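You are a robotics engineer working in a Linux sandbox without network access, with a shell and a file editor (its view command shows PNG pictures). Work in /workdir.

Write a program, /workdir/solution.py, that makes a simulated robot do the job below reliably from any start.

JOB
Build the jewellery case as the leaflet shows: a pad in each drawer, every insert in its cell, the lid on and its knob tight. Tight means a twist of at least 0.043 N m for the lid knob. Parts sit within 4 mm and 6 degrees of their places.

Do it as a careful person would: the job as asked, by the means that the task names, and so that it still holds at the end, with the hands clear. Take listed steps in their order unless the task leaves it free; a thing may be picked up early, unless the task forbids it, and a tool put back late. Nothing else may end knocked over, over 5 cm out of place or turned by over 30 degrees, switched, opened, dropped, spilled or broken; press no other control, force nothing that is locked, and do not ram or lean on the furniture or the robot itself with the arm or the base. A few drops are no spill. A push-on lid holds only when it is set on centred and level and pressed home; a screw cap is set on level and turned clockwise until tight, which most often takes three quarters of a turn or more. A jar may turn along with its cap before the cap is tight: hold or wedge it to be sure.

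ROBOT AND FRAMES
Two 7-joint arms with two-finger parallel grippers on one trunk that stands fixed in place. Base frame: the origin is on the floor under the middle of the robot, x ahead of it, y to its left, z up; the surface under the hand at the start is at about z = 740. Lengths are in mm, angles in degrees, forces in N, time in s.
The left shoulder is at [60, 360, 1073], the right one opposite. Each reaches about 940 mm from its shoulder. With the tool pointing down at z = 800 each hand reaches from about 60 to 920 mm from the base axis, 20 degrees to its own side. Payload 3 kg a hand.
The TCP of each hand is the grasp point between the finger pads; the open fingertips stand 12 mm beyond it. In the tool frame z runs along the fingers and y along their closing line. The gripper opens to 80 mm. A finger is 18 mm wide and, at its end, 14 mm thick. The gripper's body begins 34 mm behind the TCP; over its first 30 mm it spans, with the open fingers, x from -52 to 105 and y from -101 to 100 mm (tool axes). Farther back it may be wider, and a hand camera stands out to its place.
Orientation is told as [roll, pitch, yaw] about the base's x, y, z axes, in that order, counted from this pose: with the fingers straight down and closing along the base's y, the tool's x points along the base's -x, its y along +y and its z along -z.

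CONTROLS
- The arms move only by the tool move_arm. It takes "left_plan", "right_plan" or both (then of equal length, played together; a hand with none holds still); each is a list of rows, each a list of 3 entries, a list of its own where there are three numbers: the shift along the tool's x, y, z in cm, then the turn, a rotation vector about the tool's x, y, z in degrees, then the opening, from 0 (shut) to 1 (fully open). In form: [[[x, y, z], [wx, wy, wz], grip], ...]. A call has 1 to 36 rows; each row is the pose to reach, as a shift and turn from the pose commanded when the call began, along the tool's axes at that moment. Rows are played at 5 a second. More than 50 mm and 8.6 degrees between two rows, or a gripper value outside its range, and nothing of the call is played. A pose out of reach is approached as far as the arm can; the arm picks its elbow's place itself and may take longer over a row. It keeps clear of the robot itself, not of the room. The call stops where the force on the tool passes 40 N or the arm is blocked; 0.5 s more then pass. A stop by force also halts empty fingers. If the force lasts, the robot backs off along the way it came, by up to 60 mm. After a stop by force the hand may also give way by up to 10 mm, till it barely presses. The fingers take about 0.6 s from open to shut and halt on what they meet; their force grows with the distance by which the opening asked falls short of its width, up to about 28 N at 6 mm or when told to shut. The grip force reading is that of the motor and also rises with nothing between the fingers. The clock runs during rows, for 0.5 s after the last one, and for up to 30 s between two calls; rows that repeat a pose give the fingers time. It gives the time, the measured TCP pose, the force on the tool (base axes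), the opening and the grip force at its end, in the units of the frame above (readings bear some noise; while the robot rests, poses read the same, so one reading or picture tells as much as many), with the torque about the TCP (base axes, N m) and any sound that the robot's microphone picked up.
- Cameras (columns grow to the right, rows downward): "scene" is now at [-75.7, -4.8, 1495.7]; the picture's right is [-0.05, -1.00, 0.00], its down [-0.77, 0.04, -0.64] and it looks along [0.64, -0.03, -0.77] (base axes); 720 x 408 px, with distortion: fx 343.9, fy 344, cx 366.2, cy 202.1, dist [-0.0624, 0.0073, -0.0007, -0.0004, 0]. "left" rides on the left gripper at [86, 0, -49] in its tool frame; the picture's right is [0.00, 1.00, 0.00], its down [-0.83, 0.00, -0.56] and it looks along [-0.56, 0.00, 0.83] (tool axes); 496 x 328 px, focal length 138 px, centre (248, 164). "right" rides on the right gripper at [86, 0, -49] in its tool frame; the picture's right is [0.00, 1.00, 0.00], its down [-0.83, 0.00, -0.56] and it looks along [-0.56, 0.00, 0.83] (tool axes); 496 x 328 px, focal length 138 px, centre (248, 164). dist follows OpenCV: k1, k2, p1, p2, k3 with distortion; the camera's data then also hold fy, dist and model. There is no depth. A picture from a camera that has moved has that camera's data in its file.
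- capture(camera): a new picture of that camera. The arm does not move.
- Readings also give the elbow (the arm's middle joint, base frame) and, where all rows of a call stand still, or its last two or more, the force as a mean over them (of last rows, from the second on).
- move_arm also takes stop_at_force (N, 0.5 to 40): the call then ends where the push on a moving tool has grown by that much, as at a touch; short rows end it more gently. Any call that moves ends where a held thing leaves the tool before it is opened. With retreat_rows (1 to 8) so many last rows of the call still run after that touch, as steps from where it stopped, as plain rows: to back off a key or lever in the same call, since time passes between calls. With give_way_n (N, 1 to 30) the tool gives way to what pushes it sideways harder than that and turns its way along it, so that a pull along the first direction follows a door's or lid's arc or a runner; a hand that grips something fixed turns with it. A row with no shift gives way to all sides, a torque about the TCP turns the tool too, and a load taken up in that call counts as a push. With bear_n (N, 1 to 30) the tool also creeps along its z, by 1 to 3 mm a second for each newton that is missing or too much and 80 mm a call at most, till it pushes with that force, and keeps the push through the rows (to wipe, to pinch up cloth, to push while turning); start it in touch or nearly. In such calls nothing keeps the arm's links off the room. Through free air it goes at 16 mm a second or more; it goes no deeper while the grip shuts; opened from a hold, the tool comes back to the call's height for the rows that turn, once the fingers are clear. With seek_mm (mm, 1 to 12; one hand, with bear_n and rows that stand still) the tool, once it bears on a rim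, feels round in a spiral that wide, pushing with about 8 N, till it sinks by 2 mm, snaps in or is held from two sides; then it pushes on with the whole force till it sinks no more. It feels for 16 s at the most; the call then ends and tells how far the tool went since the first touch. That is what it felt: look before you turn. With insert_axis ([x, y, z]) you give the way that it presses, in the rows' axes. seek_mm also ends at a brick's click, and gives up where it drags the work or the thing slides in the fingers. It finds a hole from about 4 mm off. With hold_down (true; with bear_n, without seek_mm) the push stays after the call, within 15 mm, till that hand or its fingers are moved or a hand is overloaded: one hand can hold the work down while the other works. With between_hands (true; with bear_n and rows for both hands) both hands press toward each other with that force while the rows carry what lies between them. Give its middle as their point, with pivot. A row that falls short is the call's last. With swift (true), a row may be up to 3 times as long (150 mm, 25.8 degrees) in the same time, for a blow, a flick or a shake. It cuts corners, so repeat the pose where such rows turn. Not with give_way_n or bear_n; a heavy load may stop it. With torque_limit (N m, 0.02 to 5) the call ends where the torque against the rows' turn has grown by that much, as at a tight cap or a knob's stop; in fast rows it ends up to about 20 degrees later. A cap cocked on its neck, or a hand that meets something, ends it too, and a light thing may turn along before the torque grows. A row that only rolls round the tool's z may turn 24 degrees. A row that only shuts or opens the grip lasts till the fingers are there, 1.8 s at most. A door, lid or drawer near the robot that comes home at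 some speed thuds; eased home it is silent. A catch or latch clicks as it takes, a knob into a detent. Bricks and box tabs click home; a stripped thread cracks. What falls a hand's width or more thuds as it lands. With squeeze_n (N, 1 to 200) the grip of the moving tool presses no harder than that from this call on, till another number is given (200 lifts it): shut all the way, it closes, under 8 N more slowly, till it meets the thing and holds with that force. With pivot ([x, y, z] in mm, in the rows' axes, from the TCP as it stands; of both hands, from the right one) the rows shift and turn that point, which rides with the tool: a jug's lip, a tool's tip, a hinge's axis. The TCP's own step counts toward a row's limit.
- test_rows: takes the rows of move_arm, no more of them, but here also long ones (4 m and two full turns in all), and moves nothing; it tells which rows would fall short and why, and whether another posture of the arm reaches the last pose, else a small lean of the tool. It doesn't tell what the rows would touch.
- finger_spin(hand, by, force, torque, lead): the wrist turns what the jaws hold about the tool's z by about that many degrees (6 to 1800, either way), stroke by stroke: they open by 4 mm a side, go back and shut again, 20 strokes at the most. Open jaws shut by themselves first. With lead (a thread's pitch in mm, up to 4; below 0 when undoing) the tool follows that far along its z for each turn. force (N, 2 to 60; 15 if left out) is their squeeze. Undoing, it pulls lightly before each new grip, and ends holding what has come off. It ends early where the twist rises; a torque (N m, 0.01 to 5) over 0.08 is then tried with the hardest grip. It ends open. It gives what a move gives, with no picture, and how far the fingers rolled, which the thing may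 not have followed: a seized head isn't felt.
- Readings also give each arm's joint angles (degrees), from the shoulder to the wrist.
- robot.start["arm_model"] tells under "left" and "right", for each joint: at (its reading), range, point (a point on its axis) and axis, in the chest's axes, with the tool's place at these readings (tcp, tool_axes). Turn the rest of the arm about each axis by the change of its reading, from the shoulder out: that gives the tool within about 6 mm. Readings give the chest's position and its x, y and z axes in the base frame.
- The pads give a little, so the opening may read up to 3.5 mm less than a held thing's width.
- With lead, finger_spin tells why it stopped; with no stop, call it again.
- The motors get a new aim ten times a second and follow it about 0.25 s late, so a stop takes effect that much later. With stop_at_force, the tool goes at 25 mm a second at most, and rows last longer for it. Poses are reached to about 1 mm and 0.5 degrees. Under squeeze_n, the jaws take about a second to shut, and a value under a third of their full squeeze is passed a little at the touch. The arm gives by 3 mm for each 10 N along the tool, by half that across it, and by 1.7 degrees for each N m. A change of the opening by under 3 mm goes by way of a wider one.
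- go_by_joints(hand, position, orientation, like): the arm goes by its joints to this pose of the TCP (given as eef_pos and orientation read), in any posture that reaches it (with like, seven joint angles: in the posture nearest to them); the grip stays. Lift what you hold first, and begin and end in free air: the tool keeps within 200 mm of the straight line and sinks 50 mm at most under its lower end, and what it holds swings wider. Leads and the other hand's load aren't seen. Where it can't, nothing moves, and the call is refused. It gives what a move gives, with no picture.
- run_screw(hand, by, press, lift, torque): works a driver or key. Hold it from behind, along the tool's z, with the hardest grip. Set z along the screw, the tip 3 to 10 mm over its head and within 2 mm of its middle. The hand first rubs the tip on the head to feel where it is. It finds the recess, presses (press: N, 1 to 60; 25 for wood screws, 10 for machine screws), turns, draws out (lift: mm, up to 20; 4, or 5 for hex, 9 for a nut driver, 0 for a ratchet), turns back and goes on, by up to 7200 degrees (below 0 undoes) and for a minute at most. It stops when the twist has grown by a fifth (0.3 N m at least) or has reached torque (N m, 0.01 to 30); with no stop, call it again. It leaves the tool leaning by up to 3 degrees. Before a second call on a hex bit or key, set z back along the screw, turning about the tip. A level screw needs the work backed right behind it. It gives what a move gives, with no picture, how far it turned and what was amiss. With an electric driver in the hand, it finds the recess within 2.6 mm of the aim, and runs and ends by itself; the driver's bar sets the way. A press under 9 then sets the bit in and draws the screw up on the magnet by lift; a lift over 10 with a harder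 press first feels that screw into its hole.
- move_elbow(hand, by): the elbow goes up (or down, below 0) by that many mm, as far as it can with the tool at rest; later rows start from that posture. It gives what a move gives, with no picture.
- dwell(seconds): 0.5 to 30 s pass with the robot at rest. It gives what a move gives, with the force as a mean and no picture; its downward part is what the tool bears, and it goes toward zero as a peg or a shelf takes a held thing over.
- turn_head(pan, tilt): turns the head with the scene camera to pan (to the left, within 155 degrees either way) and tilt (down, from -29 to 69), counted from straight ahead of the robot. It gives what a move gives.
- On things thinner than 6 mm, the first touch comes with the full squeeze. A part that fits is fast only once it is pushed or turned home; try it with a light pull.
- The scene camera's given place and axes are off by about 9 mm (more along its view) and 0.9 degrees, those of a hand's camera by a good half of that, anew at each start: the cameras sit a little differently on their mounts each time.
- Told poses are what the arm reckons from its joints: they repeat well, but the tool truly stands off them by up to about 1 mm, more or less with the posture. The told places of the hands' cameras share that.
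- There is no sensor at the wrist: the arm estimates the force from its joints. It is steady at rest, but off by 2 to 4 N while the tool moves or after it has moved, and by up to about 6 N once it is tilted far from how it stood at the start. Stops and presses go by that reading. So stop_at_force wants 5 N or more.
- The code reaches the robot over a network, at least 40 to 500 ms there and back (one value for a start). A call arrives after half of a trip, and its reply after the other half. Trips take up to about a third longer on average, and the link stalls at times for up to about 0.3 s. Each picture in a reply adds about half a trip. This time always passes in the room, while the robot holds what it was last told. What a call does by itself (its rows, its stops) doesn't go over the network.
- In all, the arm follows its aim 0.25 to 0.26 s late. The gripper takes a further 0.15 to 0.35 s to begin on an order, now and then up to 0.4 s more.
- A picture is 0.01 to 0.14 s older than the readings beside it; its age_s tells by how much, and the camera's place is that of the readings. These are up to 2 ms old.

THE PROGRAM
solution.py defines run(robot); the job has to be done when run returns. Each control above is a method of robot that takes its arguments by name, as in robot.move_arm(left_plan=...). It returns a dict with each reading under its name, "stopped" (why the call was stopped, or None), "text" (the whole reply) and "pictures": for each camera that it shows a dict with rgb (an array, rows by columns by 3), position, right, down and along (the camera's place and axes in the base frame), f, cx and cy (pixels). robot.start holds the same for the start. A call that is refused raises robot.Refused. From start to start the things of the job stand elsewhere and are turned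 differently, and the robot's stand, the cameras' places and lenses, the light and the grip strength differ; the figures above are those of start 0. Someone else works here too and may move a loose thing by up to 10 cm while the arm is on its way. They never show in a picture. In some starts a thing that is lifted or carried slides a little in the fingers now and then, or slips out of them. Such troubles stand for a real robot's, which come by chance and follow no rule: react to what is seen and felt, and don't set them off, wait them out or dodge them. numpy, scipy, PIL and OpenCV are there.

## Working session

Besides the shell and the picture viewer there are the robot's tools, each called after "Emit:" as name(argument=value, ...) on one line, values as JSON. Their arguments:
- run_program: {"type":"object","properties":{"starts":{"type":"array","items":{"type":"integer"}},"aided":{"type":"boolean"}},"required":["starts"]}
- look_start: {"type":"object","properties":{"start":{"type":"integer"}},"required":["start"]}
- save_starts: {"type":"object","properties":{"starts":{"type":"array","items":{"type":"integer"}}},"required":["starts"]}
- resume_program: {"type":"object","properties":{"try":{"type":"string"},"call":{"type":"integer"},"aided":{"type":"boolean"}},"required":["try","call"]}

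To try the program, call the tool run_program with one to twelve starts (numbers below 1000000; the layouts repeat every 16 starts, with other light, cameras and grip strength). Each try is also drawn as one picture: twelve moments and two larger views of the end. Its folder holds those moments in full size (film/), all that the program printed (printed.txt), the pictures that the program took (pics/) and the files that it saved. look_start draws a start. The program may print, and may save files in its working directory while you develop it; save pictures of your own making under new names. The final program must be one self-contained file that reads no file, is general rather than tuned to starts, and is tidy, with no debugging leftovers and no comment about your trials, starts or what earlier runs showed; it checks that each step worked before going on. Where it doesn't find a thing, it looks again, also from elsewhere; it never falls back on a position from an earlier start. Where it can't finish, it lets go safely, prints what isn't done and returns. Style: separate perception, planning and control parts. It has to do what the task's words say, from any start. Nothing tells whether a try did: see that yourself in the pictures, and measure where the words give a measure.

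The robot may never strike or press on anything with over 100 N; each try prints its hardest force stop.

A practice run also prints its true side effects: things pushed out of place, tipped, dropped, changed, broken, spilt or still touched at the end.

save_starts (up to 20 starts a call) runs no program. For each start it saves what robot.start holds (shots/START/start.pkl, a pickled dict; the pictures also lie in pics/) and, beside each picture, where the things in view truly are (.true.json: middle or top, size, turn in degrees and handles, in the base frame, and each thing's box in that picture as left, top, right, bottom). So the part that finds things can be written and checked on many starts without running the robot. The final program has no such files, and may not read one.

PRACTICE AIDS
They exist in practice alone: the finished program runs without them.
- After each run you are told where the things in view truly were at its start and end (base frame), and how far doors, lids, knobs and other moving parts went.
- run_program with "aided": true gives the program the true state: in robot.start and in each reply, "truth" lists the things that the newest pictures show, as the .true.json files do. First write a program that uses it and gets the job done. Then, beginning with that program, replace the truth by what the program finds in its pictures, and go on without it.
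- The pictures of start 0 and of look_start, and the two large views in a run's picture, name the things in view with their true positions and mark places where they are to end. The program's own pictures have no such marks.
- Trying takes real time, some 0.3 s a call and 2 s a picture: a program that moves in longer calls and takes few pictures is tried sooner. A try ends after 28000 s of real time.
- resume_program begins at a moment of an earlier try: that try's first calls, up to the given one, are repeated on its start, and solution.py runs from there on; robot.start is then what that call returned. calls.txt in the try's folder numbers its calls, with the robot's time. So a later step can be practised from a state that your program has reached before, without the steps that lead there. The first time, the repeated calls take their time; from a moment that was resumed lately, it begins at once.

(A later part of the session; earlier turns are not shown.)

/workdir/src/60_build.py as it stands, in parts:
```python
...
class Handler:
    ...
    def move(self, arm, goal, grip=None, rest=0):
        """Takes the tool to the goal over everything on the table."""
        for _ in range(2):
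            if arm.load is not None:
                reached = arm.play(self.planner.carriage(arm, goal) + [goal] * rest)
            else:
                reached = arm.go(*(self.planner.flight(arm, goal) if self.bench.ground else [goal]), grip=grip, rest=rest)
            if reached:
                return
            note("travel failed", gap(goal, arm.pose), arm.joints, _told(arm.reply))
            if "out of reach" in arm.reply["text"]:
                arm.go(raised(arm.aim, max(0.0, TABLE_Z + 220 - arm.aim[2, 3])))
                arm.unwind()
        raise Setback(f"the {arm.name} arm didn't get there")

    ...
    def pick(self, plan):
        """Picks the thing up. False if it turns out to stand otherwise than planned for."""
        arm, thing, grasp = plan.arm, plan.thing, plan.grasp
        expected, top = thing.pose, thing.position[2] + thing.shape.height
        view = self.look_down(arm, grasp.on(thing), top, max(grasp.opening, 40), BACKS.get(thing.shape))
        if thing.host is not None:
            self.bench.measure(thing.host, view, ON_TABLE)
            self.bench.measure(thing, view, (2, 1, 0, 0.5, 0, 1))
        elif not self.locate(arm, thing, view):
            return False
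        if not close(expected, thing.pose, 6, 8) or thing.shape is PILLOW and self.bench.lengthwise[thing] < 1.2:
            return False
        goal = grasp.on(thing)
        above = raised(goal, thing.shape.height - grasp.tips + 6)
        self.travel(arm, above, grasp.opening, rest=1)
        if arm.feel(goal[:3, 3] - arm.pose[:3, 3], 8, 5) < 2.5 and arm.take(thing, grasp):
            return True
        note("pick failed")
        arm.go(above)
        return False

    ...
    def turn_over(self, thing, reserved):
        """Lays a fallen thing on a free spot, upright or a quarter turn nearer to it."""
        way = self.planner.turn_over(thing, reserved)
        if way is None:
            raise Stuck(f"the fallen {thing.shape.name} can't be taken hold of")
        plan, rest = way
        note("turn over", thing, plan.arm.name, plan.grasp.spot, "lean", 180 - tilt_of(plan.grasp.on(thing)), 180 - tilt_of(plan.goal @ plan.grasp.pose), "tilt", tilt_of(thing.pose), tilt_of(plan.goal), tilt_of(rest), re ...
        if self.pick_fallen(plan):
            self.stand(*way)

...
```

Emit:
run_program(starts=[32,33,34,35,36,37,38,39,40,41,42,43], aided=true)

```text
start 32: the program ran to its end; ended at 1772 s after 778 calls; force stops 0; side effects: none; picture: runs/021_start32/film.png
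truly, at the start (base frame, mm): jewellery case middle [618.0, -116.0, 774.0], turned 87.0 degrees; small drawer middle [503.0, -53.0, 755.0], turned 10.0 degrees; drawer pad middle [677.0, 41.0, 748.0], turned -125.0 degrees; small drawer middle [399.0, 27.0, 755.0], turned -15.0 degrees; drawer pad middle [642.0, 149.0, 748.0], turned 88.0 degrees; small drawer middle [456.0, 169.0, 755.0], turned 158.0 degrees; drawer pad middle [613.0, 236.0, 748.0], turned 100.0 degrees; long divider middle [542.0, 378.0, 759.0], turned 1.0 degrees; short divider middle [543.0, 346.0, 759.0], turned 1.0 degrees; short divider middle [544.0, 314.0, 759.0], turned 1.0 degrees; ring roll middle [659.0, -529.0, 748.0], turned -32.0 degrees; ring roll middle [406.0, -405.0, 748.0], turned -30.0 degrees; ring roll middle [524.0, -454.0, 748.0], turned 70.0 degrees; watch pillow middle [410.0, -89.0, 753.0], turned 120.0 degrees; stud pad middle [469.0, -321.0, 748.0], turned -170.0 degrees; watch pillow middle [486.0, -207.0, 753.0], turned -3.0 degrees
truly, at the end (base frame, mm): jewellery case middle [589.0, -81.0, 774.0], turned 166.0 degrees; small drawer middle [644.0, -87.0, 759.0], turned 166.0 degrees; small drawer middle [536.0, -60.0, 759.0], turned 166.0 degrees; small drawer middle [590.0, -74.0, 759.0], turned 166.0 degrees; long divider middle [539.0, 12.0, 754.0], turned -141.0 degrees; short divider middle [615.0, -87.0, 793.0], turned -104.0 degrees; short divider middle [564.0, -74.0, 793.0], turned -104.0 degrees; ring roll middle [646.0, -71.0, 787.0], turned 166.0 degrees; ring roll middle [650.0, -55.0, 787.0], turned -14.0 degrees; ring roll middle [642.0, -86.0, 787.0], turned -14.0 degrees; watch pillow middle [584.0, -104.0, 792.0], turned -14.0 degrees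; stud pad middle [594.0, -59.0, 787.0], turned -14.0 degrees; watch pillow middle [532.0, -92.0, 792.0], turned -15.0 degrees; stud pad middle [544.0, -44.0, 787.0], turned 166.0 degrees; window lid middle [588.0, -81.0, 809.0], turned 166.0 degrees; lid knob middle [588.0, -81.0, 824.0], turned -25.0 degrees
stuck: the fallen long divider can't be taken hold of

start 33: the program ran to its end; ended at 373 s after 159 calls; force stops 0; side effects: none; picture: runs/021_start33/film.png
truly, at the start (base frame, mm): jewellery case middle [712.0, 83.0, 774.0], turned -131.0 degrees; small drawer middle [429.0, 2.0, 755.0], turned -179.0 degrees; drawer pad middle [550.0, 7.0, 748.0], turned 146.0 degrees; small drawer middle [463.0, 281.0, 755.0], turned -175.0 degrees; drawer pad middle [876.0, 250.0, 748.0], turned 107.0 degrees; small drawer middle [579.0, 269.0, 755.0], turned -33.0 degrees; drawer pad middle [756.0, 397.0, 748.0], turned 37.0 degrees; long divider middle [541.0, 507.0, 759.0], turned 4.0 degrees; short divider middle [543.0, 475.0, 759.0], turned 4.0 degrees; short divider middle [546.0, 443.0, 759.0], turned 4.0 degrees; ring roll middle [485.0, -230.0, 748.0], turned -90.0 degrees; ring roll middle [503.0, -353.0, 748.0], turned 85.0 degrees; ring roll middle [548.0, -123.0, 748.0], turned -117.0 degrees; watch pillow middle [482.0, 144.0, 753.0], turned -82.0 degrees; stud pad middle [551.0, -246.0, 748.0], turned -98.0 degrees; watch pillow middle [572.0, -351.0, 753.0], turned -123.0 degrees
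truly, at the end (base frame, mm): jewellery case middle [593.0, 82.0, 774.0], turned 144.0 degrees; small drawer middle [675.0, 162.0, 755.0], turned -30.0 degrees; drawer pad middle [582.0, 273.0, 750.0], turned -33.0 degrees; small drawer middle [463.0, 281.0, 755.0], turned -175.0 degrees; drawer pad middle [464.0, 275.0, 750.0], turned 5.0 degrees; small drawer middle [580.0, 269.0, 755.0], turned -33.0 degrees; drawer pad middle [679.0, 167.0, 750.0], turned 150.0 degrees; long divider middle [541.0, 507.0, 759.0], turned 4.0 degrees; short divider middle [543.0, 475.0, 759.0], turned 4.0 degrees; short divider middle [546.0, 443.0, 759.0], turned 4.0 degrees; ring roll middle [485.0, -230.0, 748.0], turned -90.0 degrees; ring roll middle [503.0, -353.0, 748.0], turned 85.0 degrees; ring roll middle [548.0, -123.0, 748.0], turned -117.0 degrees; watch pillow middle [482.0, 144.0, 753.0], turned -82.0 degrees; stud pad middle [551.0, -246.0, 748.0], turned -98.0 degrees; watch pillow middle [572.0, -351.0, 753.0], turned -123.0 degrees
stuck: the drawer can't be moved

start 34: the program ran to its end; ended at 1527 s after 688 calls; force stops 0; side effects: none; picture: runs/021_start34/film.png
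truly, at the start (base frame, mm): jewellery case middle [752.0, 15.0, 774.0], turned 171.0 degrees; small drawer middle [497.0, 66.0, 755.0], turned 115.0 degrees; drawer pad middle [630.0, 166.0, 748.0], turned -90.0 degrees; small drawer middle [501.0, 194.0, 755.0], turned -88.0 degrees; drawer pad middle [575.0, -124.0, 748.0], turned 152.0 degrees; small drawer middle [539.0, 297.0, 755.0], turned -97.0 degrees; drawer pad middle [802.0, 175.0, 748.0], turned 140.0 degrees; long divider middle [667.0, 429.0, 759.0], turned -3.0 degrees; short divider middle [665.0, 397.0, 759.0], turned -3.0 degrees; short divider middle [663.0, 365.0, 759.0], turned -3.0 degrees; ring roll middle [449.0, -491.0, 748.0], turned -78.0 degrees; ring roll middle [767.0, -393.0, 748.0], turned -104.0 degrees; ring roll middle [441.0, -195.0, 748.0], turned 121.0 degrees; watch pillow middle [607.0, -427.0, 753.0], turned 170.0 degrees; stud pad middle [451.0, -35.0, 748.0], turned 33.0 degrees; watch pillow middle [547.0, -255.0, 753.0], turned -100.0 degrees
truly, at the end (base frame, mm): jewellery case middle [602.0, -1.0, 774.0], turned 142.0 degrees; long divider middle [602.0, -1.0, 793.0], turned -38.0 degrees; short divider middle [623.0, -18.0, 793.0], turned -128.0 degrees; short divider middle [581.0, 15.0, 793.0], turned -129.0 degrees; ring roll middle [659.0, -14.0, 787.0], turned 141.0 degrees; ring roll middle [650.0, -27.0, 787.0], turned 142.0 degrees; ring roll middle [669.0, -2.0, 787.0], turned 141.0 degrees; watch pillow middle [545.0, 12.0, 792.0], turned 142.0 degrees; stud pad middle [576.0, 52.0, 787.0], turned -38.0 degrees; watch pillow middle [587.0, -20.0, 792.0], turned -38.0 degrees; stud pad middle [618.0, 19.0, 787.0], turned 141.0 degrees; window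 lid middle [602.0, -1.0, 809.0], turned -38.0 degrees; lid knob middle [602.0, -1.0, 824.0], turned -138.0 degrees; yellow t-shirt middle [559.0, -688.0, 773.0], its own corners (two of the hem, then the upper outer ends) [[539.0, -737.0, 746.0], [545.0, -671.0, 745.0], [539.0, -603.0, 745.0], [597.0, -754.0, 745.0]], the middle of its top edge [574.0, -633.0, 765.0], 20% lying open; carton tray middle [664.0, -690.0, 775.0], turned -90.0 degrees; ring box lid middle [611.0, 753.0, 750.0], turned 7.0 degrees

start 35: the program ran to its end; ended at 1356 s after 613 calls; force stops 0; side effects: none; picture: runs/021_start35/film.png
truly, at the start (base frame, mm): jewellery case middle [695.0, -9.0, 774.0], turned -147.0 degrees; small drawer middle [485.0, 4.0, 755.0], turned -92.0 degrees; drawer pad middle [715.0, 158.0, 748.0], turned -100.0 degrees; small drawer middle [482.0, 223.0, 755.0], turned -90.0 degrees; drawer pad middle [622.0, 285.0, 748.0], turned -35.0 degrees; small drawer middle [467.0, 92.0, 755.0], turned 107.0 degrees; drawer pad middle [448.0, 398.0, 748.0], turned 21.0 degrees; long divider middle [594.0, 479.0, 759.0], turned 4.0 degrees; short divider middle [595.0, 447.0, 759.0], turned 4.0 degrees; short divider middle [597.0, 415.0, 759.0], turned 4.0 degrees; ring roll middle [409.0, -243.0, 748.0], turned -54.0 degrees; ring roll middle [439.0, -323.0, 748.0], turned -118.0 degrees; ring roll middle [757.0, -459.0, 748.0], turned 161.0 degrees; watch pillow middle [421.0, -101.0, 753.0], turned 152.0 degrees; stud pad middle [587.0, -396.0, 748.0], turned 148.0 degrees; watch pillow middle [456.0, -429.0, 753.0], turned -29.0 degrees
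truly, at the end (base frame, mm): jewellery case middle [565.0, 20.0, 774.0], turned -113.0 degrees; small drawer middle [537.0, -29.0, 759.0], turned -113.0 degrees; small drawer middle [580.0, 74.0, 759.0], turned -113.0 degrees; small drawer middle [558.0, 22.0, 759.0], turned -113.0 degrees; long divider middle [565.0, 20.0, 793.0], turned -113.0 degrees; short divider middle [571.0, 129.0, 741.0], turned -10.0 degrees; short divider middle [555.0, -4.0, 793.0], turned -23.0 degrees; ring roll middle [548.0, 85.0, 787.0], turned 67.0 degrees; ring roll middle [577.0, 73.0, 787.0], turned 68.0 degrees; ring roll middle [562.0, 79.0, 787.0], turned -112.0 degrees; watch pillow middle [568.0, -38.0, 792.0], turned 67.0 degrees; stud pad middle [542.0, 29.0, 787.0], turned 67.0 degrees; watch pillow middle [588.0, 10.0, 792.0], turned 67.0 degrees; stud pad middle [522.0, -20.0, 787.0], turned -113.0 degrees; window lid middle [565.0, 20.0, 809.0], turned -112.0 degrees; lid knob middle [565.0, 20.0, 824.0], turned 85.0 degrees
stuck: the fallen short divider can't be taken hold of

start 36: the program ran to its end; ended at 280 s after 107 calls; force stops 0; side effects: none; picture: runs/021_start36/film.png
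truly, at the start (base frame, mm): jewellery case middle [707.0, -215.0, 774.0], turned -1.0 degrees; small drawer middle [507.0, -24.0, 755.0], turned -89.0 degrees; drawer pad middle [759.0, -15.0, 748.0], turned -172.0 degrees; small drawer middle [651.0, -87.0, 755.0], turned -91.0 degrees; drawer pad middle [635.0, 77.0, 748.0], turned 172.0 degrees; small drawer middle [478.0, 251.0, 755.0], turned -104.0 degrees; drawer pad middle [818.0, 169.0, 748.0], turned -9.0 degrees; long divider middle [633.0, 336.0, 759.0], turned 2.0 degrees; short divider middle [634.0, 304.0, 759.0], turned 2.0 degrees; short divider middle [635.0, 272.0, 759.0], turned 2.0 degrees; ring roll middle [697.0, -606.0, 748.0], turned -133.0 degrees; ring roll middle [693.0, -382.0, 748.0], turned 30.0 degrees; ring roll middle [567.0, -187.0, 748.0], turned 1.0 degrees; watch pillow middle [466.0, -255.0, 753.0], turned -138.0 degrees; stud pad middle [598.0, -404.0, 748.0], turned 49.0 degrees; watch pillow middle [524.0, -132.0, 753.0], turned 89.0 degrees
truly, at the end (base frame, mm): jewellery case middle [649.0, -40.0, 799.0], turned 43.0 degrees; small drawer middle [507.0, -24.0, 755.0], turned -89.0 degrees; drawer pad middle [759.0, -15.0, 748.0], turned -172.0 degrees; small drawer middle [650.0, -87.0, 755.0], turned -91.0 degrees; drawer pad middle [705.0, 92.0, 748.0], turned 172.0 degrees; small drawer middle [478.0, 251.0, 755.0], turned -104.0 degrees; drawer pad middle [818.0, 169.0, 748.0], turned -9.0 degrees; long divider middle [633.0, 336.0, 759.0], turned 2.0 degrees; short divider middle [634.0, 304.0, 759.0], turned 2.0 degrees; short divider middle [635.0, 272.0, 759.0], turned 2.0 degrees; ring roll middle [697.0, -606.0, 748.0], turned -133.0 degrees; ring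 roll middle [693.0, -382.0, 748.0], turned 30.0 degrees; ring roll middle [567.0, -187.0, 748.0], turned 1.0 degrees; watch pillow middle [466.0, -255.0, 753.0], turned -138.0 degrees; stud pad middle [598.0, -404.0, 748.0], turned 49.0 degrees; watch pillow middle [524.0, -132.0, 753.0], turned 89.0 degrees
stuck: the case is nowhere to be seen

start 37: the program ran to its end; ended at 1548 s after 708 calls; force stops 0; side effects: none; picture: runs/021_start37/film.png
truly, at the start (base frame, mm): jewellery case middle [768.0, 106.0, 774.0], turned 85.0 degrees; small drawer middle [622.0, 205.0, 755.0], turned 72.0 degrees; drawer pad middle [699.0, 403.0, 748.0], turned 44.0 degrees; small drawer middle [493.0, 295.0, 755.0], turned -92.0 degrees; drawer pad middle [754.0, 275.0, 748.0], turned 133.0 degrees; small drawer middle [533.0, 371.0, 755.0], turned -86.0 degrees; drawer pad middle [598.0, 50.0, 748.0], turned 111.0 degrees; long divider middle [520.0, 527.0, 759.0], turned 9.0 degrees; short divider middle [525.0, 496.0, 759.0], turned 9.0 degrees; short divider middle [530.0, 464.0, 759.0], turned 9.0 degrees; ring roll middle [518.0, -250.0, 748.0], turned 162.0 degrees; ring roll middle [804.0, -367.0, 748.0], turned 136.0 degrees; ring roll middle [553.0, -70.0, 748.0], turned -113.0 degrees; watch pillow middle [463.0, 112.0, 753.0], turned 49.0 degrees; stud pad middle [481.0, -96.0, 748.0], turned -39.0 degrees; watch pillow middle [491.0, -176.0, 753.0], turned -168.0 degrees
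truly, at the end (base frame, mm): jewellery case middle [601.0, -22.0, 774.0], turned 164.0 degrees; long divider middle [601.0, -22.0, 793.0], turned 164.0 degrees; short divider middle [627.0, -28.0, 793.0], turned -106.0 degrees; short divider middle [575.0, -15.0, 793.0], turned -106.0 degrees; ring roll middle [662.0, 4.0, 787.0], turned 164.0 degrees; ring roll middle [658.0, -11.0, 787.0], turned 164.0 degrees; ring roll middle [655.0, -27.0, 787.0], turned -15.0 degrees; watch pillow middle [594.0, -46.0, 792.0], turned -16.0 degrees; stud pad middle [557.0, 17.0, 787.0], turned -16.0 degrees; watch pillow middle [544.0, -32.0, 792.0], turned 165.0 degrees; stud pad middle [608.0, 2.0, 787.0], turned -16.0 degrees; window lid middle [601.0, -22.0, 809.0], turned 165.0 degrees; lid knob middle [601.0, -22.0, 824.0], turned 15.0 degrees; yellow t-shirt middle [559.0, -588.0, 773.0], its own corners (two of the hem, then the upper outer ends) [[539.0, -637.0, 746.0], [545.0, -571.0, 745.0], [539.0, -503.0, 745.0], [597.0, -654.0, 745.0]], the middle of its top edge [574.0, -533.0, 765.0], 20% lying open; carton tray middle [664.0, -590.0, 775.0], turned -90.0 degrees; yellow t-shirt middle [769.0, -592.0, 773.0], its own corners (two of the hem, then the upper outer ends) [[789.0, -543.0, 746.0], [783.0, -609.0, 745.0], [789.0, -677.0, 745.0], [731.0, -526.0, 745.0]], the middle of its top edge [754.0, -647.0, 765.0], 20% lying open

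start 38: the program ran to its end; ended at 1654 s after 790 calls; force stops 16, the hardest at 40 N; side effects: none; picture: runs/021_start38/film.png
truly, at the start (base frame, mm): jewellery case middle [446.0, -12.0, 774.0], turned 106.0 degrees; small drawer middle [431.0, 162.0, 755.0], turned -113.0 degrees; drawer pad middle [711.0, 87.0, 748.0], turned -172.0 degrees; small drawer middle [488.0, 280.0, 755.0], turned -129.0 degrees; drawer pad middle [606.0, -8.0, 748.0], turned -26.0 degrees; small drawer middle [364.0, 306.0, 755.0], turned -179.0 degrees; drawer pad middle [617.0, 228.0, 748.0], turned 35.0 degrees; long divider middle [477.0, 460.0, 759.0], turned 4.0 degrees; short divider middle [480.0, 428.0, 759.0], turned 4.0 degrees; short divider middle [482.0, 397.0, 759.0], turned 4.0 degrees; ring roll middle [393.0, -412.0, 748.0], turned 84.0 degrees; ring roll middle [639.0, -435.0, 748.0], turned -38.0 degrees; ring roll middle [342.0, -295.0, 748.0], turned -150.0 degrees; watch pillow middle [464.0, -215.0, 753.0], turned -133.0 degrees; stud pad middle [704.0, -14.0, 748.0], turned 80.0 degrees; watch pillow middle [376.0, -211.0, 753.0], turned 127.0 degrees
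truly, at the end (base frame, mm): 
stuck: a watch pillow doesn't go in

start 39: the program ran to its end; ended at 1762 s after 805 calls; force stops 0; side effects: none; picture: runs/021_start39/film.png
truly, at the start (base frame, mm): jewellery case middle [664.0, -50.0, 774.0], turned -179.0 degrees; small drawer middle [666.0, 68.0, 755.0], turned 94.0 degrees; drawer pad middle [821.0, -60.0, 748.0], turned 54.0 degrees; small drawer middle [564.0, 209.0, 755.0], turned 172.0 degrees; drawer pad middle [814.0, 110.0, 748.0], turned -167.0 degrees; small drawer middle [691.0, 220.0, 755.0], turned 0.0 degrees; drawer pad middle [854.0, 298.0, 748.0], turned -124.0 degrees; long divider middle [695.0, 411.0, 759.0], turned 27.0 degrees; short divider middle [710.0, 383.0, 759.0], turned 27.0 degrees; short divider middle [725.0, 354.0, 759.0], turned 27.0 degrees; ring roll middle [583.0, -483.0, 748.0], turned -69.0 degrees; ring roll middle [648.0, -146.0, 748.0], turned 92.0 degrees; ring roll middle [674.0, -444.0, 748.0], turned -29.0 degrees; watch pillow middle [560.0, -258.0, 753.0], turned 107.0 degrees; stud pad middle [594.0, -170.0, 748.0], turned 97.0 degrees; watch pillow middle [567.0, -389.0, 753.0], turned -97.0 degrees
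truly, at the end (base frame, mm): jewellery case middle [559.0, 61.0, 774.0], turned 14.0 degrees; long divider middle [560.0, 61.0, 793.0], turned 14.0 degrees; short divider middle [534.0, 54.0, 793.0], turned -76.0 degrees; short divider middle [585.0, 67.0, 793.0], turned -76.0 degrees; ring roll middle [515.0, 23.0, 787.0], turned -166.0 degrees; ring roll middle [519.0, 8.0, 787.0], turned -165.0 degrees; ring roll middle [511.0, 39.0, 787.0], turned -166.0 degrees; watch pillow middle [554.0, 85.0, 792.0], turned -166.0 degrees; stud pad middle [566.0, 36.0, 787.0], turned 15.0 degrees; watch pillow middle [604.0, 98.0, 792.0], turned 14.0 degrees; stud pad middle [617.0, 50.0, 787.0], turned 14.0 degrees; window lid middle [559.0, 61.0, 809.0], turned 15.0 degrees; lid knob middle [559.0, 61.0, 824.0], turned -36.0 degrees; yellow t-shirt middle [610.0, -688.0, 773.0], its own corners (two of the hem, then the upper outer ends) [[590.0, -736.0, 746.0], [595.0, -671.0, 745.0], [589.0, -603.0, 745.0], [647.0, -753.0, 745.0]], the middle of its top edge [624.0, -633.0, 765.0], 20% lying open; carton tray middle [714.0, -690.0, 775.0], turned -90.0 degrees; ring box lid middle [661.0, 753.0, 750.0], turned 7.0 degrees

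start 40: the program ran to its end; ended at 1957 s after 885 calls; force stops 2, the hardest at 40 N; side effects: jc lid is still touched; picture: runs/021_start40/film.png
truly, at the start (base frame, mm): jewellery case middle [522.0, -72.0, 774.0], turned 97.0 degrees; small drawer middle [433.0, 156.0, 755.0], turned 135.0 degrees; drawer pad middle [736.0, -66.0, 748.0], turned -177.0 degrees; small drawer middle [800.0, 221.0, 755.0], turned 95.0 degrees; drawer pad middle [571.0, 151.0, 748.0], turned 29.0 degrees; small drawer middle [398.0, 3.0, 755.0], turned 178.0 degrees; drawer pad middle [690.0, 57.0, 748.0], turned 138.0 degrees; long divider middle [567.0, 359.0, 759.0], turned -3.0 degrees; short divider middle [565.0, 327.0, 759.0], turned -3.0 degrees; short divider middle [563.0, 295.0, 759.0], turned -3.0 degrees; ring roll middle [630.0, -555.0, 748.0], turned 61.0 degrees; ring roll middle [440.0, -410.0, 748.0], turned -20.0 degrees; ring roll middle [670.0, -403.0, 748.0], turned -20.0 degrees; watch pillow middle [419.0, -230.0, 753.0], turned 89.0 degrees; stud pad middle [648.0, -131.0, 748.0], turned -73.0 degrees; watch pillow middle [532.0, -452.0, 753.0], turned 56.0 degrees
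truly, at the end (base frame, mm): jewellery case middle [437.0, -103.0, 774.0], turned -179.0 degrees; small drawer middle [437.0, -96.0, 759.0], turned -179.0 degrees; small drawer middle [382.0, -98.0, 759.0], turned -179.0 degrees; small drawer middle [492.0, -95.0, 759.0], turned -179.0 degrees; long divider middle [437.0, -103.0, 793.0], turned -179.0 degrees; short divider middle [464.0, -102.0, 793.0], turned -89.0 degrees; short divider middle [411.0, -103.0, 793.0], turned -89.0 degrees; ring roll middle [490.0, -92.0, 787.0], turned -179.0 degrees; ring roll middle [490.0, -77.0, 787.0], turned -179.0 degrees; ring roll middle [489.0, -61.0, 787.0], turned 1.0 degrees; watch pillow middle [438.0, -128.0, 792.0], turned 1.0 degrees; stud pad middle [385.0, -79.0, 787.0], turned 1.0 degrees; watch pillow middle [385.0, -130.0, 792.0], turned -178.0 degrees; stud pad middle [437.0, -78.0, 787.0], turned 1.0 degrees; window lid middle [97.0, 183.0, 77.0], turned 148.0 degrees; lid knob middle [99.0, 177.0, 61.0], turned -84.0 degrees
stuck: the knob doesn't go in

start 41: the program ran to its end; ended at 815 s after 385 calls; force stops 0; side effects: none; picture: runs/021_start41/film.png
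truly, at the start (base frame, mm): jewellery case middle [729.0, -62.0, 774.0], turned -82.0 degrees; small drawer middle [564.0, -113.0, 755.0], turned 90.0 degrees; drawer pad middle [773.0, 89.0, 748.0], turned -87.0 degrees; small drawer middle [531.0, 102.0, 755.0], turned -139.0 degrees; drawer pad middle [745.0, 200.0, 748.0], turned 141.0 degrees; small drawer middle [482.0, 234.0, 755.0], turned -80.0 degrees; drawer pad middle [744.0, 311.0, 748.0], turned -82.0 degrees; long divider middle [496.0, 413.0, 759.0], turned 6.0 degrees; short divider middle [499.0, 381.0, 759.0], turned 6.0 degrees; short divider middle [502.0, 349.0, 759.0], turned 6.0 degrees; ring roll middle [488.0, -358.0, 748.0], turned -91.0 degrees; ring roll middle [687.0, -512.0, 748.0], turned -44.0 degrees; ring roll middle [646.0, -406.0, 748.0], turned -60.0 degrees; watch pillow middle [463.0, -9.0, 753.0], turned 169.0 degrees; stud pad middle [640.0, -202.0, 748.0], turned -109.0 degrees; watch pillow middle [608.0, -288.0, 753.0], turned -36.0 degrees
truly, at the end (base frame, mm): jewellery case middle [497.0, -36.0, 774.0], turned 0.0 degrees; small drawer middle [442.0, -43.0, 759.0], turned 0.0 degrees; long divider middle [497.0, -37.0, 793.0], turned 0.0 degrees; short divider middle [471.0, -36.0, 793.0], turned -91.0 degrees; short divider middle [524.0, -37.0, 793.0], turned -90.0 degrees; ring roll middle [471.0, -105.0, 748.0], turned -10.0 degrees; ring roll middle [687.0, -512.0, 748.0], turned -44.0 degrees; ring roll middle [445.0, -77.0, 787.0], turned 0.0 degrees; watch pillow middle [610.0, 275.0, 753.0], turned 180.0 degrees; stud pad middle [640.0, -202.0, 748.0], turned -109.0 degrees; watch pillow middle [608.0, -288.0, 753.0], turned -36.0 degrees; stud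 pad middle [464.0, -274.0, 748.0], turned -110.0 degrees; window lid middle [754.0, -263.0, 750.0], turned -92.0 degrees; lid knob middle [478.0, -463.0, 751.0], turned -43.0 degrees; yellow t-shirt middle [560.0, -688.0, 773.0], its own corners (two of the hem, then the upper outer ends) [[540.0, -737.0, 746.0], [545.0, -671.0, 745.0], [539.0, -603.0, 745.0], [597.0, -754.0, 745.0]], the middle of its top edge [574.0, -633.0, 765.0], 20% lying open; carton tray middle [664.0, -690.0, 775.0], turned -90.0 degrees
stuck: the ring roll can't be moved

start 42: the program ran to its end; ended at 2108 s after 812 calls; force stops 0; side effects: none; picture: runs/021_start42/film.png
truly, at the start (base frame, mm): jewellery case middle [732.0, -2.0, 774.0], turned -115.0 degrees; small drawer middle [532.0, 120.0, 755.0], turned 174.0 degrees; drawer pad middle [640.0, 159.0, 748.0], turned -86.0 degrees; small drawer middle [498.0, 267.0, 755.0], turned -99.0 degrees; drawer pad middle [669.0, 237.0, 748.0], turned 81.0 degrees; small drawer middle [463.0, 398.0, 755.0], turned -18.0 degrees; drawer pad middle [832.0, 339.0, 748.0], turned 125.0 degrees; long divider middle [601.0, 479.0, 759.0], turned -7.0 degrees; short divider middle [597.0, 448.0, 759.0], turned -7.0 degrees; short divider middle [593.0, 416.0, 759.0], turned -7.0 degrees; ring roll middle [562.0, -22.0, 748.0], turned -115.0 degrees; ring roll middle [478.0, -218.0, 748.0], turned 20.0 degrees; ring roll middle [465.0, -133.0, 748.0], turned -78.0 degrees; watch pillow middle [565.0, -105.0, 753.0], turned -128.0 degrees; stud pad middle [553.0, -270.0, 748.0], turned -50.0 degrees; watch pillow middle [659.0, -325.0, 753.0], turned -73.0 degrees
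truly, at the end (base frame, mm): jewellery case middle [577.0, 0.0, 774.0], turned 143.0 degrees; long divider middle [577.0, 0.0, 793.0], turned 143.0 degrees; short divider middle [598.0, -16.0, 793.0], turned -127.0 degrees; short divider middle [556.0, 16.0, 793.0], turned -127.0 degrees; ring roll middle [625.0, -25.0, 787.0], turned 143.0 degrees; ring roll middle [634.0, -12.0, 787.0], turned -37.0 degrees; ring roll middle [643.0, 2.0, 787.0], turned -37.0 degrees; watch pillow middle [520.0, 11.0, 792.0], turned -37.0 degrees; stud pad middle [592.0, 20.0, 787.0], turned -37.0 degrees; watch pillow middle [563.0, -21.0, 792.0], turned 143.0 degrees; stud pad middle [549.0, 52.0, 787.0], turned 143.0 degrees; window lid middle [577.0, 0.0, 809.0], turned 144.0 degrees; lid knob middle [577.0, 0.0, 824.0], turned 103.0 degrees; yellow t-shirt middle [559.0, -638.0, 773.0], its own corners (two of the hem, then the upper outer ends) [[539.0, -687.0, 746.0], [545.0, -621.0, 745.0], [539.0, -553.0, 745.0], [597.0, -704.0, 745.0]], the middle of its top edge [574.0, -583.0, 765.0], 20% lying open; carton tray middle [664.0, -640.0, 775.0], turned -90.0 degrees; yellow t-shirt middle [769.0, -642.0, 773.0], its own corners (two of the hem, then the upper outer ends) [[789.0, -593.0, 746.0], [783.0, -659.0, 745.0], [789.0, -727.0, 745.0], [731.0, -576.0, 745.0]], the middle of its top edge [754.0, -697.0, 765.0], 20% lying open

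start 43: the program ran to its end; ended at 2117 s after 874 calls; force stops 0; side effects: none; picture: runs/021_start43/film.png
truly, at the start (base frame, mm): jewellery case middle [653.0, -131.0, 774.0], turned -165.0 degrees; small drawer middle [493.0, 16.0, 755.0], turned -89.0 degrees; drawer pad middle [628.0, 46.0, 748.0], turned -80.0 degrees; small drawer middle [481.0, 106.0, 755.0], turned -87.0 degrees; drawer pad middle [729.0, 38.0, 748.0], turned -177.0 degrees; small drawer middle [428.0, 181.0, 755.0], turned -94.0 degrees; drawer pad middle [751.0, 211.0, 748.0], turned 3.0 degrees; long divider middle [551.0, 317.0, 759.0], turned -8.0 degrees; short divider middle [546.0, 285.0, 759.0], turned -8.0 degrees; short divider middle [542.0, 254.0, 759.0], turned -8.0 degrees; ring roll middle [430.0, -433.0, 748.0], turned 121.0 degrees; ring roll middle [568.0, -487.0, 748.0], turned -128.0 degrees; ring roll middle [700.0, -566.0, 748.0], turned -168.0 degrees; watch pillow middle [432.0, -268.0, 753.0], turned 76.0 degrees; stud pad middle [511.0, -296.0, 748.0], turned -76.0 degrees; watch pillow middle [522.0, -583.0, 753.0], turned 42.0 degrees
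truly, at the end (base frame, mm): jewellery case middle [442.0, -118.0, 774.0], turned 173.0 degrees; small drawer middle [443.0, -111.0, 759.0], turned 173.0 degrees; small drawer middle [388.0, -104.0, 759.0], turned 172.0 degrees; small drawer middle [497.0, -118.0, 759.0], turned 173.0 degrees; long divider middle [442.0, -117.0, 793.0], turned 173.0 degrees; short divider middle [468.0, -121.0, 793.0], turned -97.0 degrees; short divider middle [416.0, -114.0, 793.0], turned -97.0 degrees; ring roll middle [499.0, -84.0, 787.0], turned 173.0 degrees; ring roll middle [496.0, -115.0, 787.0], turned 173.0 degrees; ring roll middle [497.0, -100.0, 787.0], turned -7.0 degrees; watch pillow middle [439.0, -143.0, 792.0], turned 172.0 degrees; stud pad middle [444.0, -93.0, 787.0], turned -7.0 degrees; watch pillow middle [386.0, -137.0, 792.0], turned -7.0 degrees; stud pad middle [392.0, -86.0, 787.0], turned -8.0 degrees; window lid middle [442.0, -118.0, 809.0], turned 173.0 degrees; lid knob middle [442.0, -118.0, 824.0], turned -51.0 degrees
stuck: the fallen ring roll can't be taken hold of
```

```bash
cd /workdir; cat > sm.sh <<'E'
#!/bin/bash
# sm.sh batch : recoveries in short
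for r in /workdir/runs/$1_start*; do echo "== ${r##*/} $(grep -c '] grip ' $r/log.txt) grips"; python - $r/log.txt <<'P'
import sys,re
forced=False; out=[]
for l in open(sys.argv[1]):
    m=re.match(r'\[(\d+) \d+\] (.*)',l)
    if not m: continue
    n,t=m.groups(); t=re.sub(r'\s+',' ',t).replace('[ ','[').replace(' ]',']')
    if t.startswith('FORCED'): forced=True
    elif t.startswith('DROPPED'): out.append('\n %s %s%s:'%(n,'' if forced else 'REAL ',t[8:t.index(' [')])); forced=False
    elif t.startswith('FOUND'):
        v=[float(x) for x in re.findall(r'-?\d+\.?\d*',t)]
        out.append(' [%s z%d t%d%s]'%(n,v[2]-740,v[3],' ?' if len(v)<8 else '' if max(abs(v[i]-v[i+4]) for i in range(3))<2.6 and abs(v[3]-v[7])<8 else ' true d%d z%d t%d'%(((v[0]-v[4])**2+(v[1]-v[5])**2)**.5,v[6]-740,v[7])))
    elif t.startswith('turn over'): out.append(' turn')
    elif t.startswith(('pick failed','STUCK','travel failed','STOPPED','EXC','refused')) or t.startswith('SETBACK') and 'slipped' not in t:
        s=' <%s %s>'%(n,t[:40])
        out.append(s)
    elif t.startswith('excess') and float(t.split()[-1])>2.6: out.append('\n %s %s'%(n,t))
s=''.join(out); print('\n'.join(x[:420] for x in s.split('\n') if x))
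P
done
E
chmod +x sm.sh; ./sm.sh 021
```

```text
== 021_start32 38 grips
 36 drawer: [53 z14 t0 true d5 z15 t0]
 79 case: [96 z34 t0]
 223 drawer: [240 z14 t0 true d0 z10 t0]
 328 long divider: [345 z14 t12] <345 STUCK the fallen long divider can't be t>
 548 lid: [565 z59 t34 ?] turn [592 z10 t0 ?]
 622 knob: [639 z11 t180 ?] turn [691 z11 t180 ?] turn [719 z9 t64 ?] turn [747 z11 t0 ?]
== 021_start33 8 grips
 <31 pick failed> <138 SETBACK the case has moved> [157 z14 t0 true d4 z15 t0] <157 STUCK the drawer can't be moved>
== 021_start34 36 grips
 <30 pick failed>
 61 drawer pad: [78 z7 t0]
 238 drawer: [255 z14 t0 true d1 z10 t0]
 428 stud pad: [480 z75 t3 true d124 z8 t0] turn [507 z7 t0 true d309 z8 t0]
 533 stud pad: [550 z7 t0]
 646 knob: [663 z11 t0 ?]
== 021_start35 35 grips
 100 drawer pad: [117 z7 t0] <280 STOPPED stopped in row 33 (left hand): t>
 281 REAL short divider: [298 z1 t90] <298 STUCK the fallen short divider can't be >
 396 stud pad: [413 z7 t0 true d292 z8 t0]
 467 watch pillow: [484 z12 t0 true d1 z13 t180]
 569 knob: [586 z11 t0 ?]
== 021_start36 2 grips
 <29 pick failed>
 38 case: [105 z75 t0 true d59 z59 t15] <105 STUCK the case is nowhere to be seen>
== 021_start37 39 grips
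 31 drawer pad: [48 z7 t0]
 65 case: [82 z34 t0]
 148 drawer pad: [165 z7 t0]
 192 drawer: [209 z14 t0 true d0 z10 t0]
 453 stud pad: [470 z7 t0 true d235 z8 t0]
 497 stud pad: [514 z7 t0]
 576 watch pillow: [593 z12 t0]
 654 knob: [671 z11 t0 ?]
== 021_start38 32 grips
 29 case: [46 z34 t0]
 209 drawer: [226 z14 t0 true d0 z10 t0]
 358 ring roll: [375 z8 t0] <403 STOPPED stopped in row 7 (right hand): t> <403 travel failed (26.62,64.65) (12.20,36.50>
 404 REAL ring roll: [421 z8 t0]
 440 ring roll: [457 z8 t0]
 510 stud pad: [527 z7 t0]
 558 watch pillow: [575 z75 t13 true d104 z24 t140] turn <582 pick failed -0.24> [600 z64 t16 true d104 z24 t140] <608 STOPPED stopped in row 7 (right hand): t> <608 travel failed (16.04,0.32) (24.50,7.90,0> <610 pick failed> <614 STOPPED stopped in row 7 (right hand): t> <614 travel failed (16.63,1.11) (24.30,7.20,1> <616 pick failed> <621 pick failed> <626 pick failed> <631 pick failed> <636 pick failed> <641 pick 
== 021_start39 42 grips
 39 case: [56 z34 t0]
 136 drawer pad: [153 z7 t0]
 366 ring roll: [383 z8 t0]
 502 stud pad: [519 z7 t0 true d98 z47 t0]
 561 watch pillow: [620 z81 t0] turn [648 z12 t0]
 685 watch pillow: [702 z61 t90 true d8 z63 t40] turn [730 z12 t0 ?]
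== 021_start40 40 grips
 99 drawer pad: [116 z7 t0]
 340 ring roll: [357 z8 t0]
 424 stud pad: [441 z7 t0]
 481 stud pad: [498 z7 t0]
 527 watch pillow: [560 z62 t88]
 565 excess watch pillow 14.02 [583 z62 t90] turn [613 z12 t0]
 643 watch pillow: [660 z12 t0]
 735 knob: [752 z86 t1 ?] turn <763 SETBACK something is in the knob's way> <767 SETBACK something is in the knob's way> <771 SETBACK something is in the knob's way> <775 SETBACK something is in the knob's way> <779 SETBACK something is in the knob's way> <783 SETBACK something is in the knob's way> <787 SETBACK something is in the knob's way> <791 SETBACK something is in the knob's way> <795 SETBACK something is in 
== 021_start41 23 grips
 158 drawer: [175 z14 t0 true d0 z10 t0]
 322 ring roll: [339 z8 t0]
 366 ring roll: [383 z8 t0] <383 STUCK the ring roll can't be moved>
== 021_start42 40 grips
 40 ring roll: [57 z8 t0]
 74 case: [91 z34 t0]
 101 drawer pad: [134 z29 t31] turn [161 z7 t0]
 187 drawer pad: [204 z7 t0] <454 pick failed>
 498 ring roll: [515 z16 t24] turn [542 z8 t0]
 591 stud pad: [608 z7 t0 true d269 z47 t0]
 637 watch pillow: [654 z12 t0]
 718 lid: [735 z10 t0 ?]
 768 knob: [785 z11 t0 ?]
== 021_start43 36 grips
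 102 drawer pad: [119 z7 t0]
 144 drawer: [161 z14 t0 true d0 z10 t0]
 364 ring roll: [381 z48 t14 true d1 z47 t0]
 386 excess ring roll 10.86 [404 z48 t90 true d1 z47 t0] <404 STUCK the fallen ring roll can't be take>
 456 stud pad: [473 z7 t0 true d240 z47 t0]
 540 watch pillow: [573 z70 t81 true d7 z81 t4] turn [665 z39 t25 true d10 z23 t90] turn <677 SETBACK something is in the watch pillow> <681 SETBACK something is in the watch pillow> <685 SETBACK something is in the watch pillow> <689 SETBACK something is in the watch pillow> <693 SETBACK something is in the watch pillow> <697 SETBACK something is in the watch pillow> [718 z23 t90] turn <726 travel failed (12.38,20.9
 807 lid: [824 z10 t0 ?]
```

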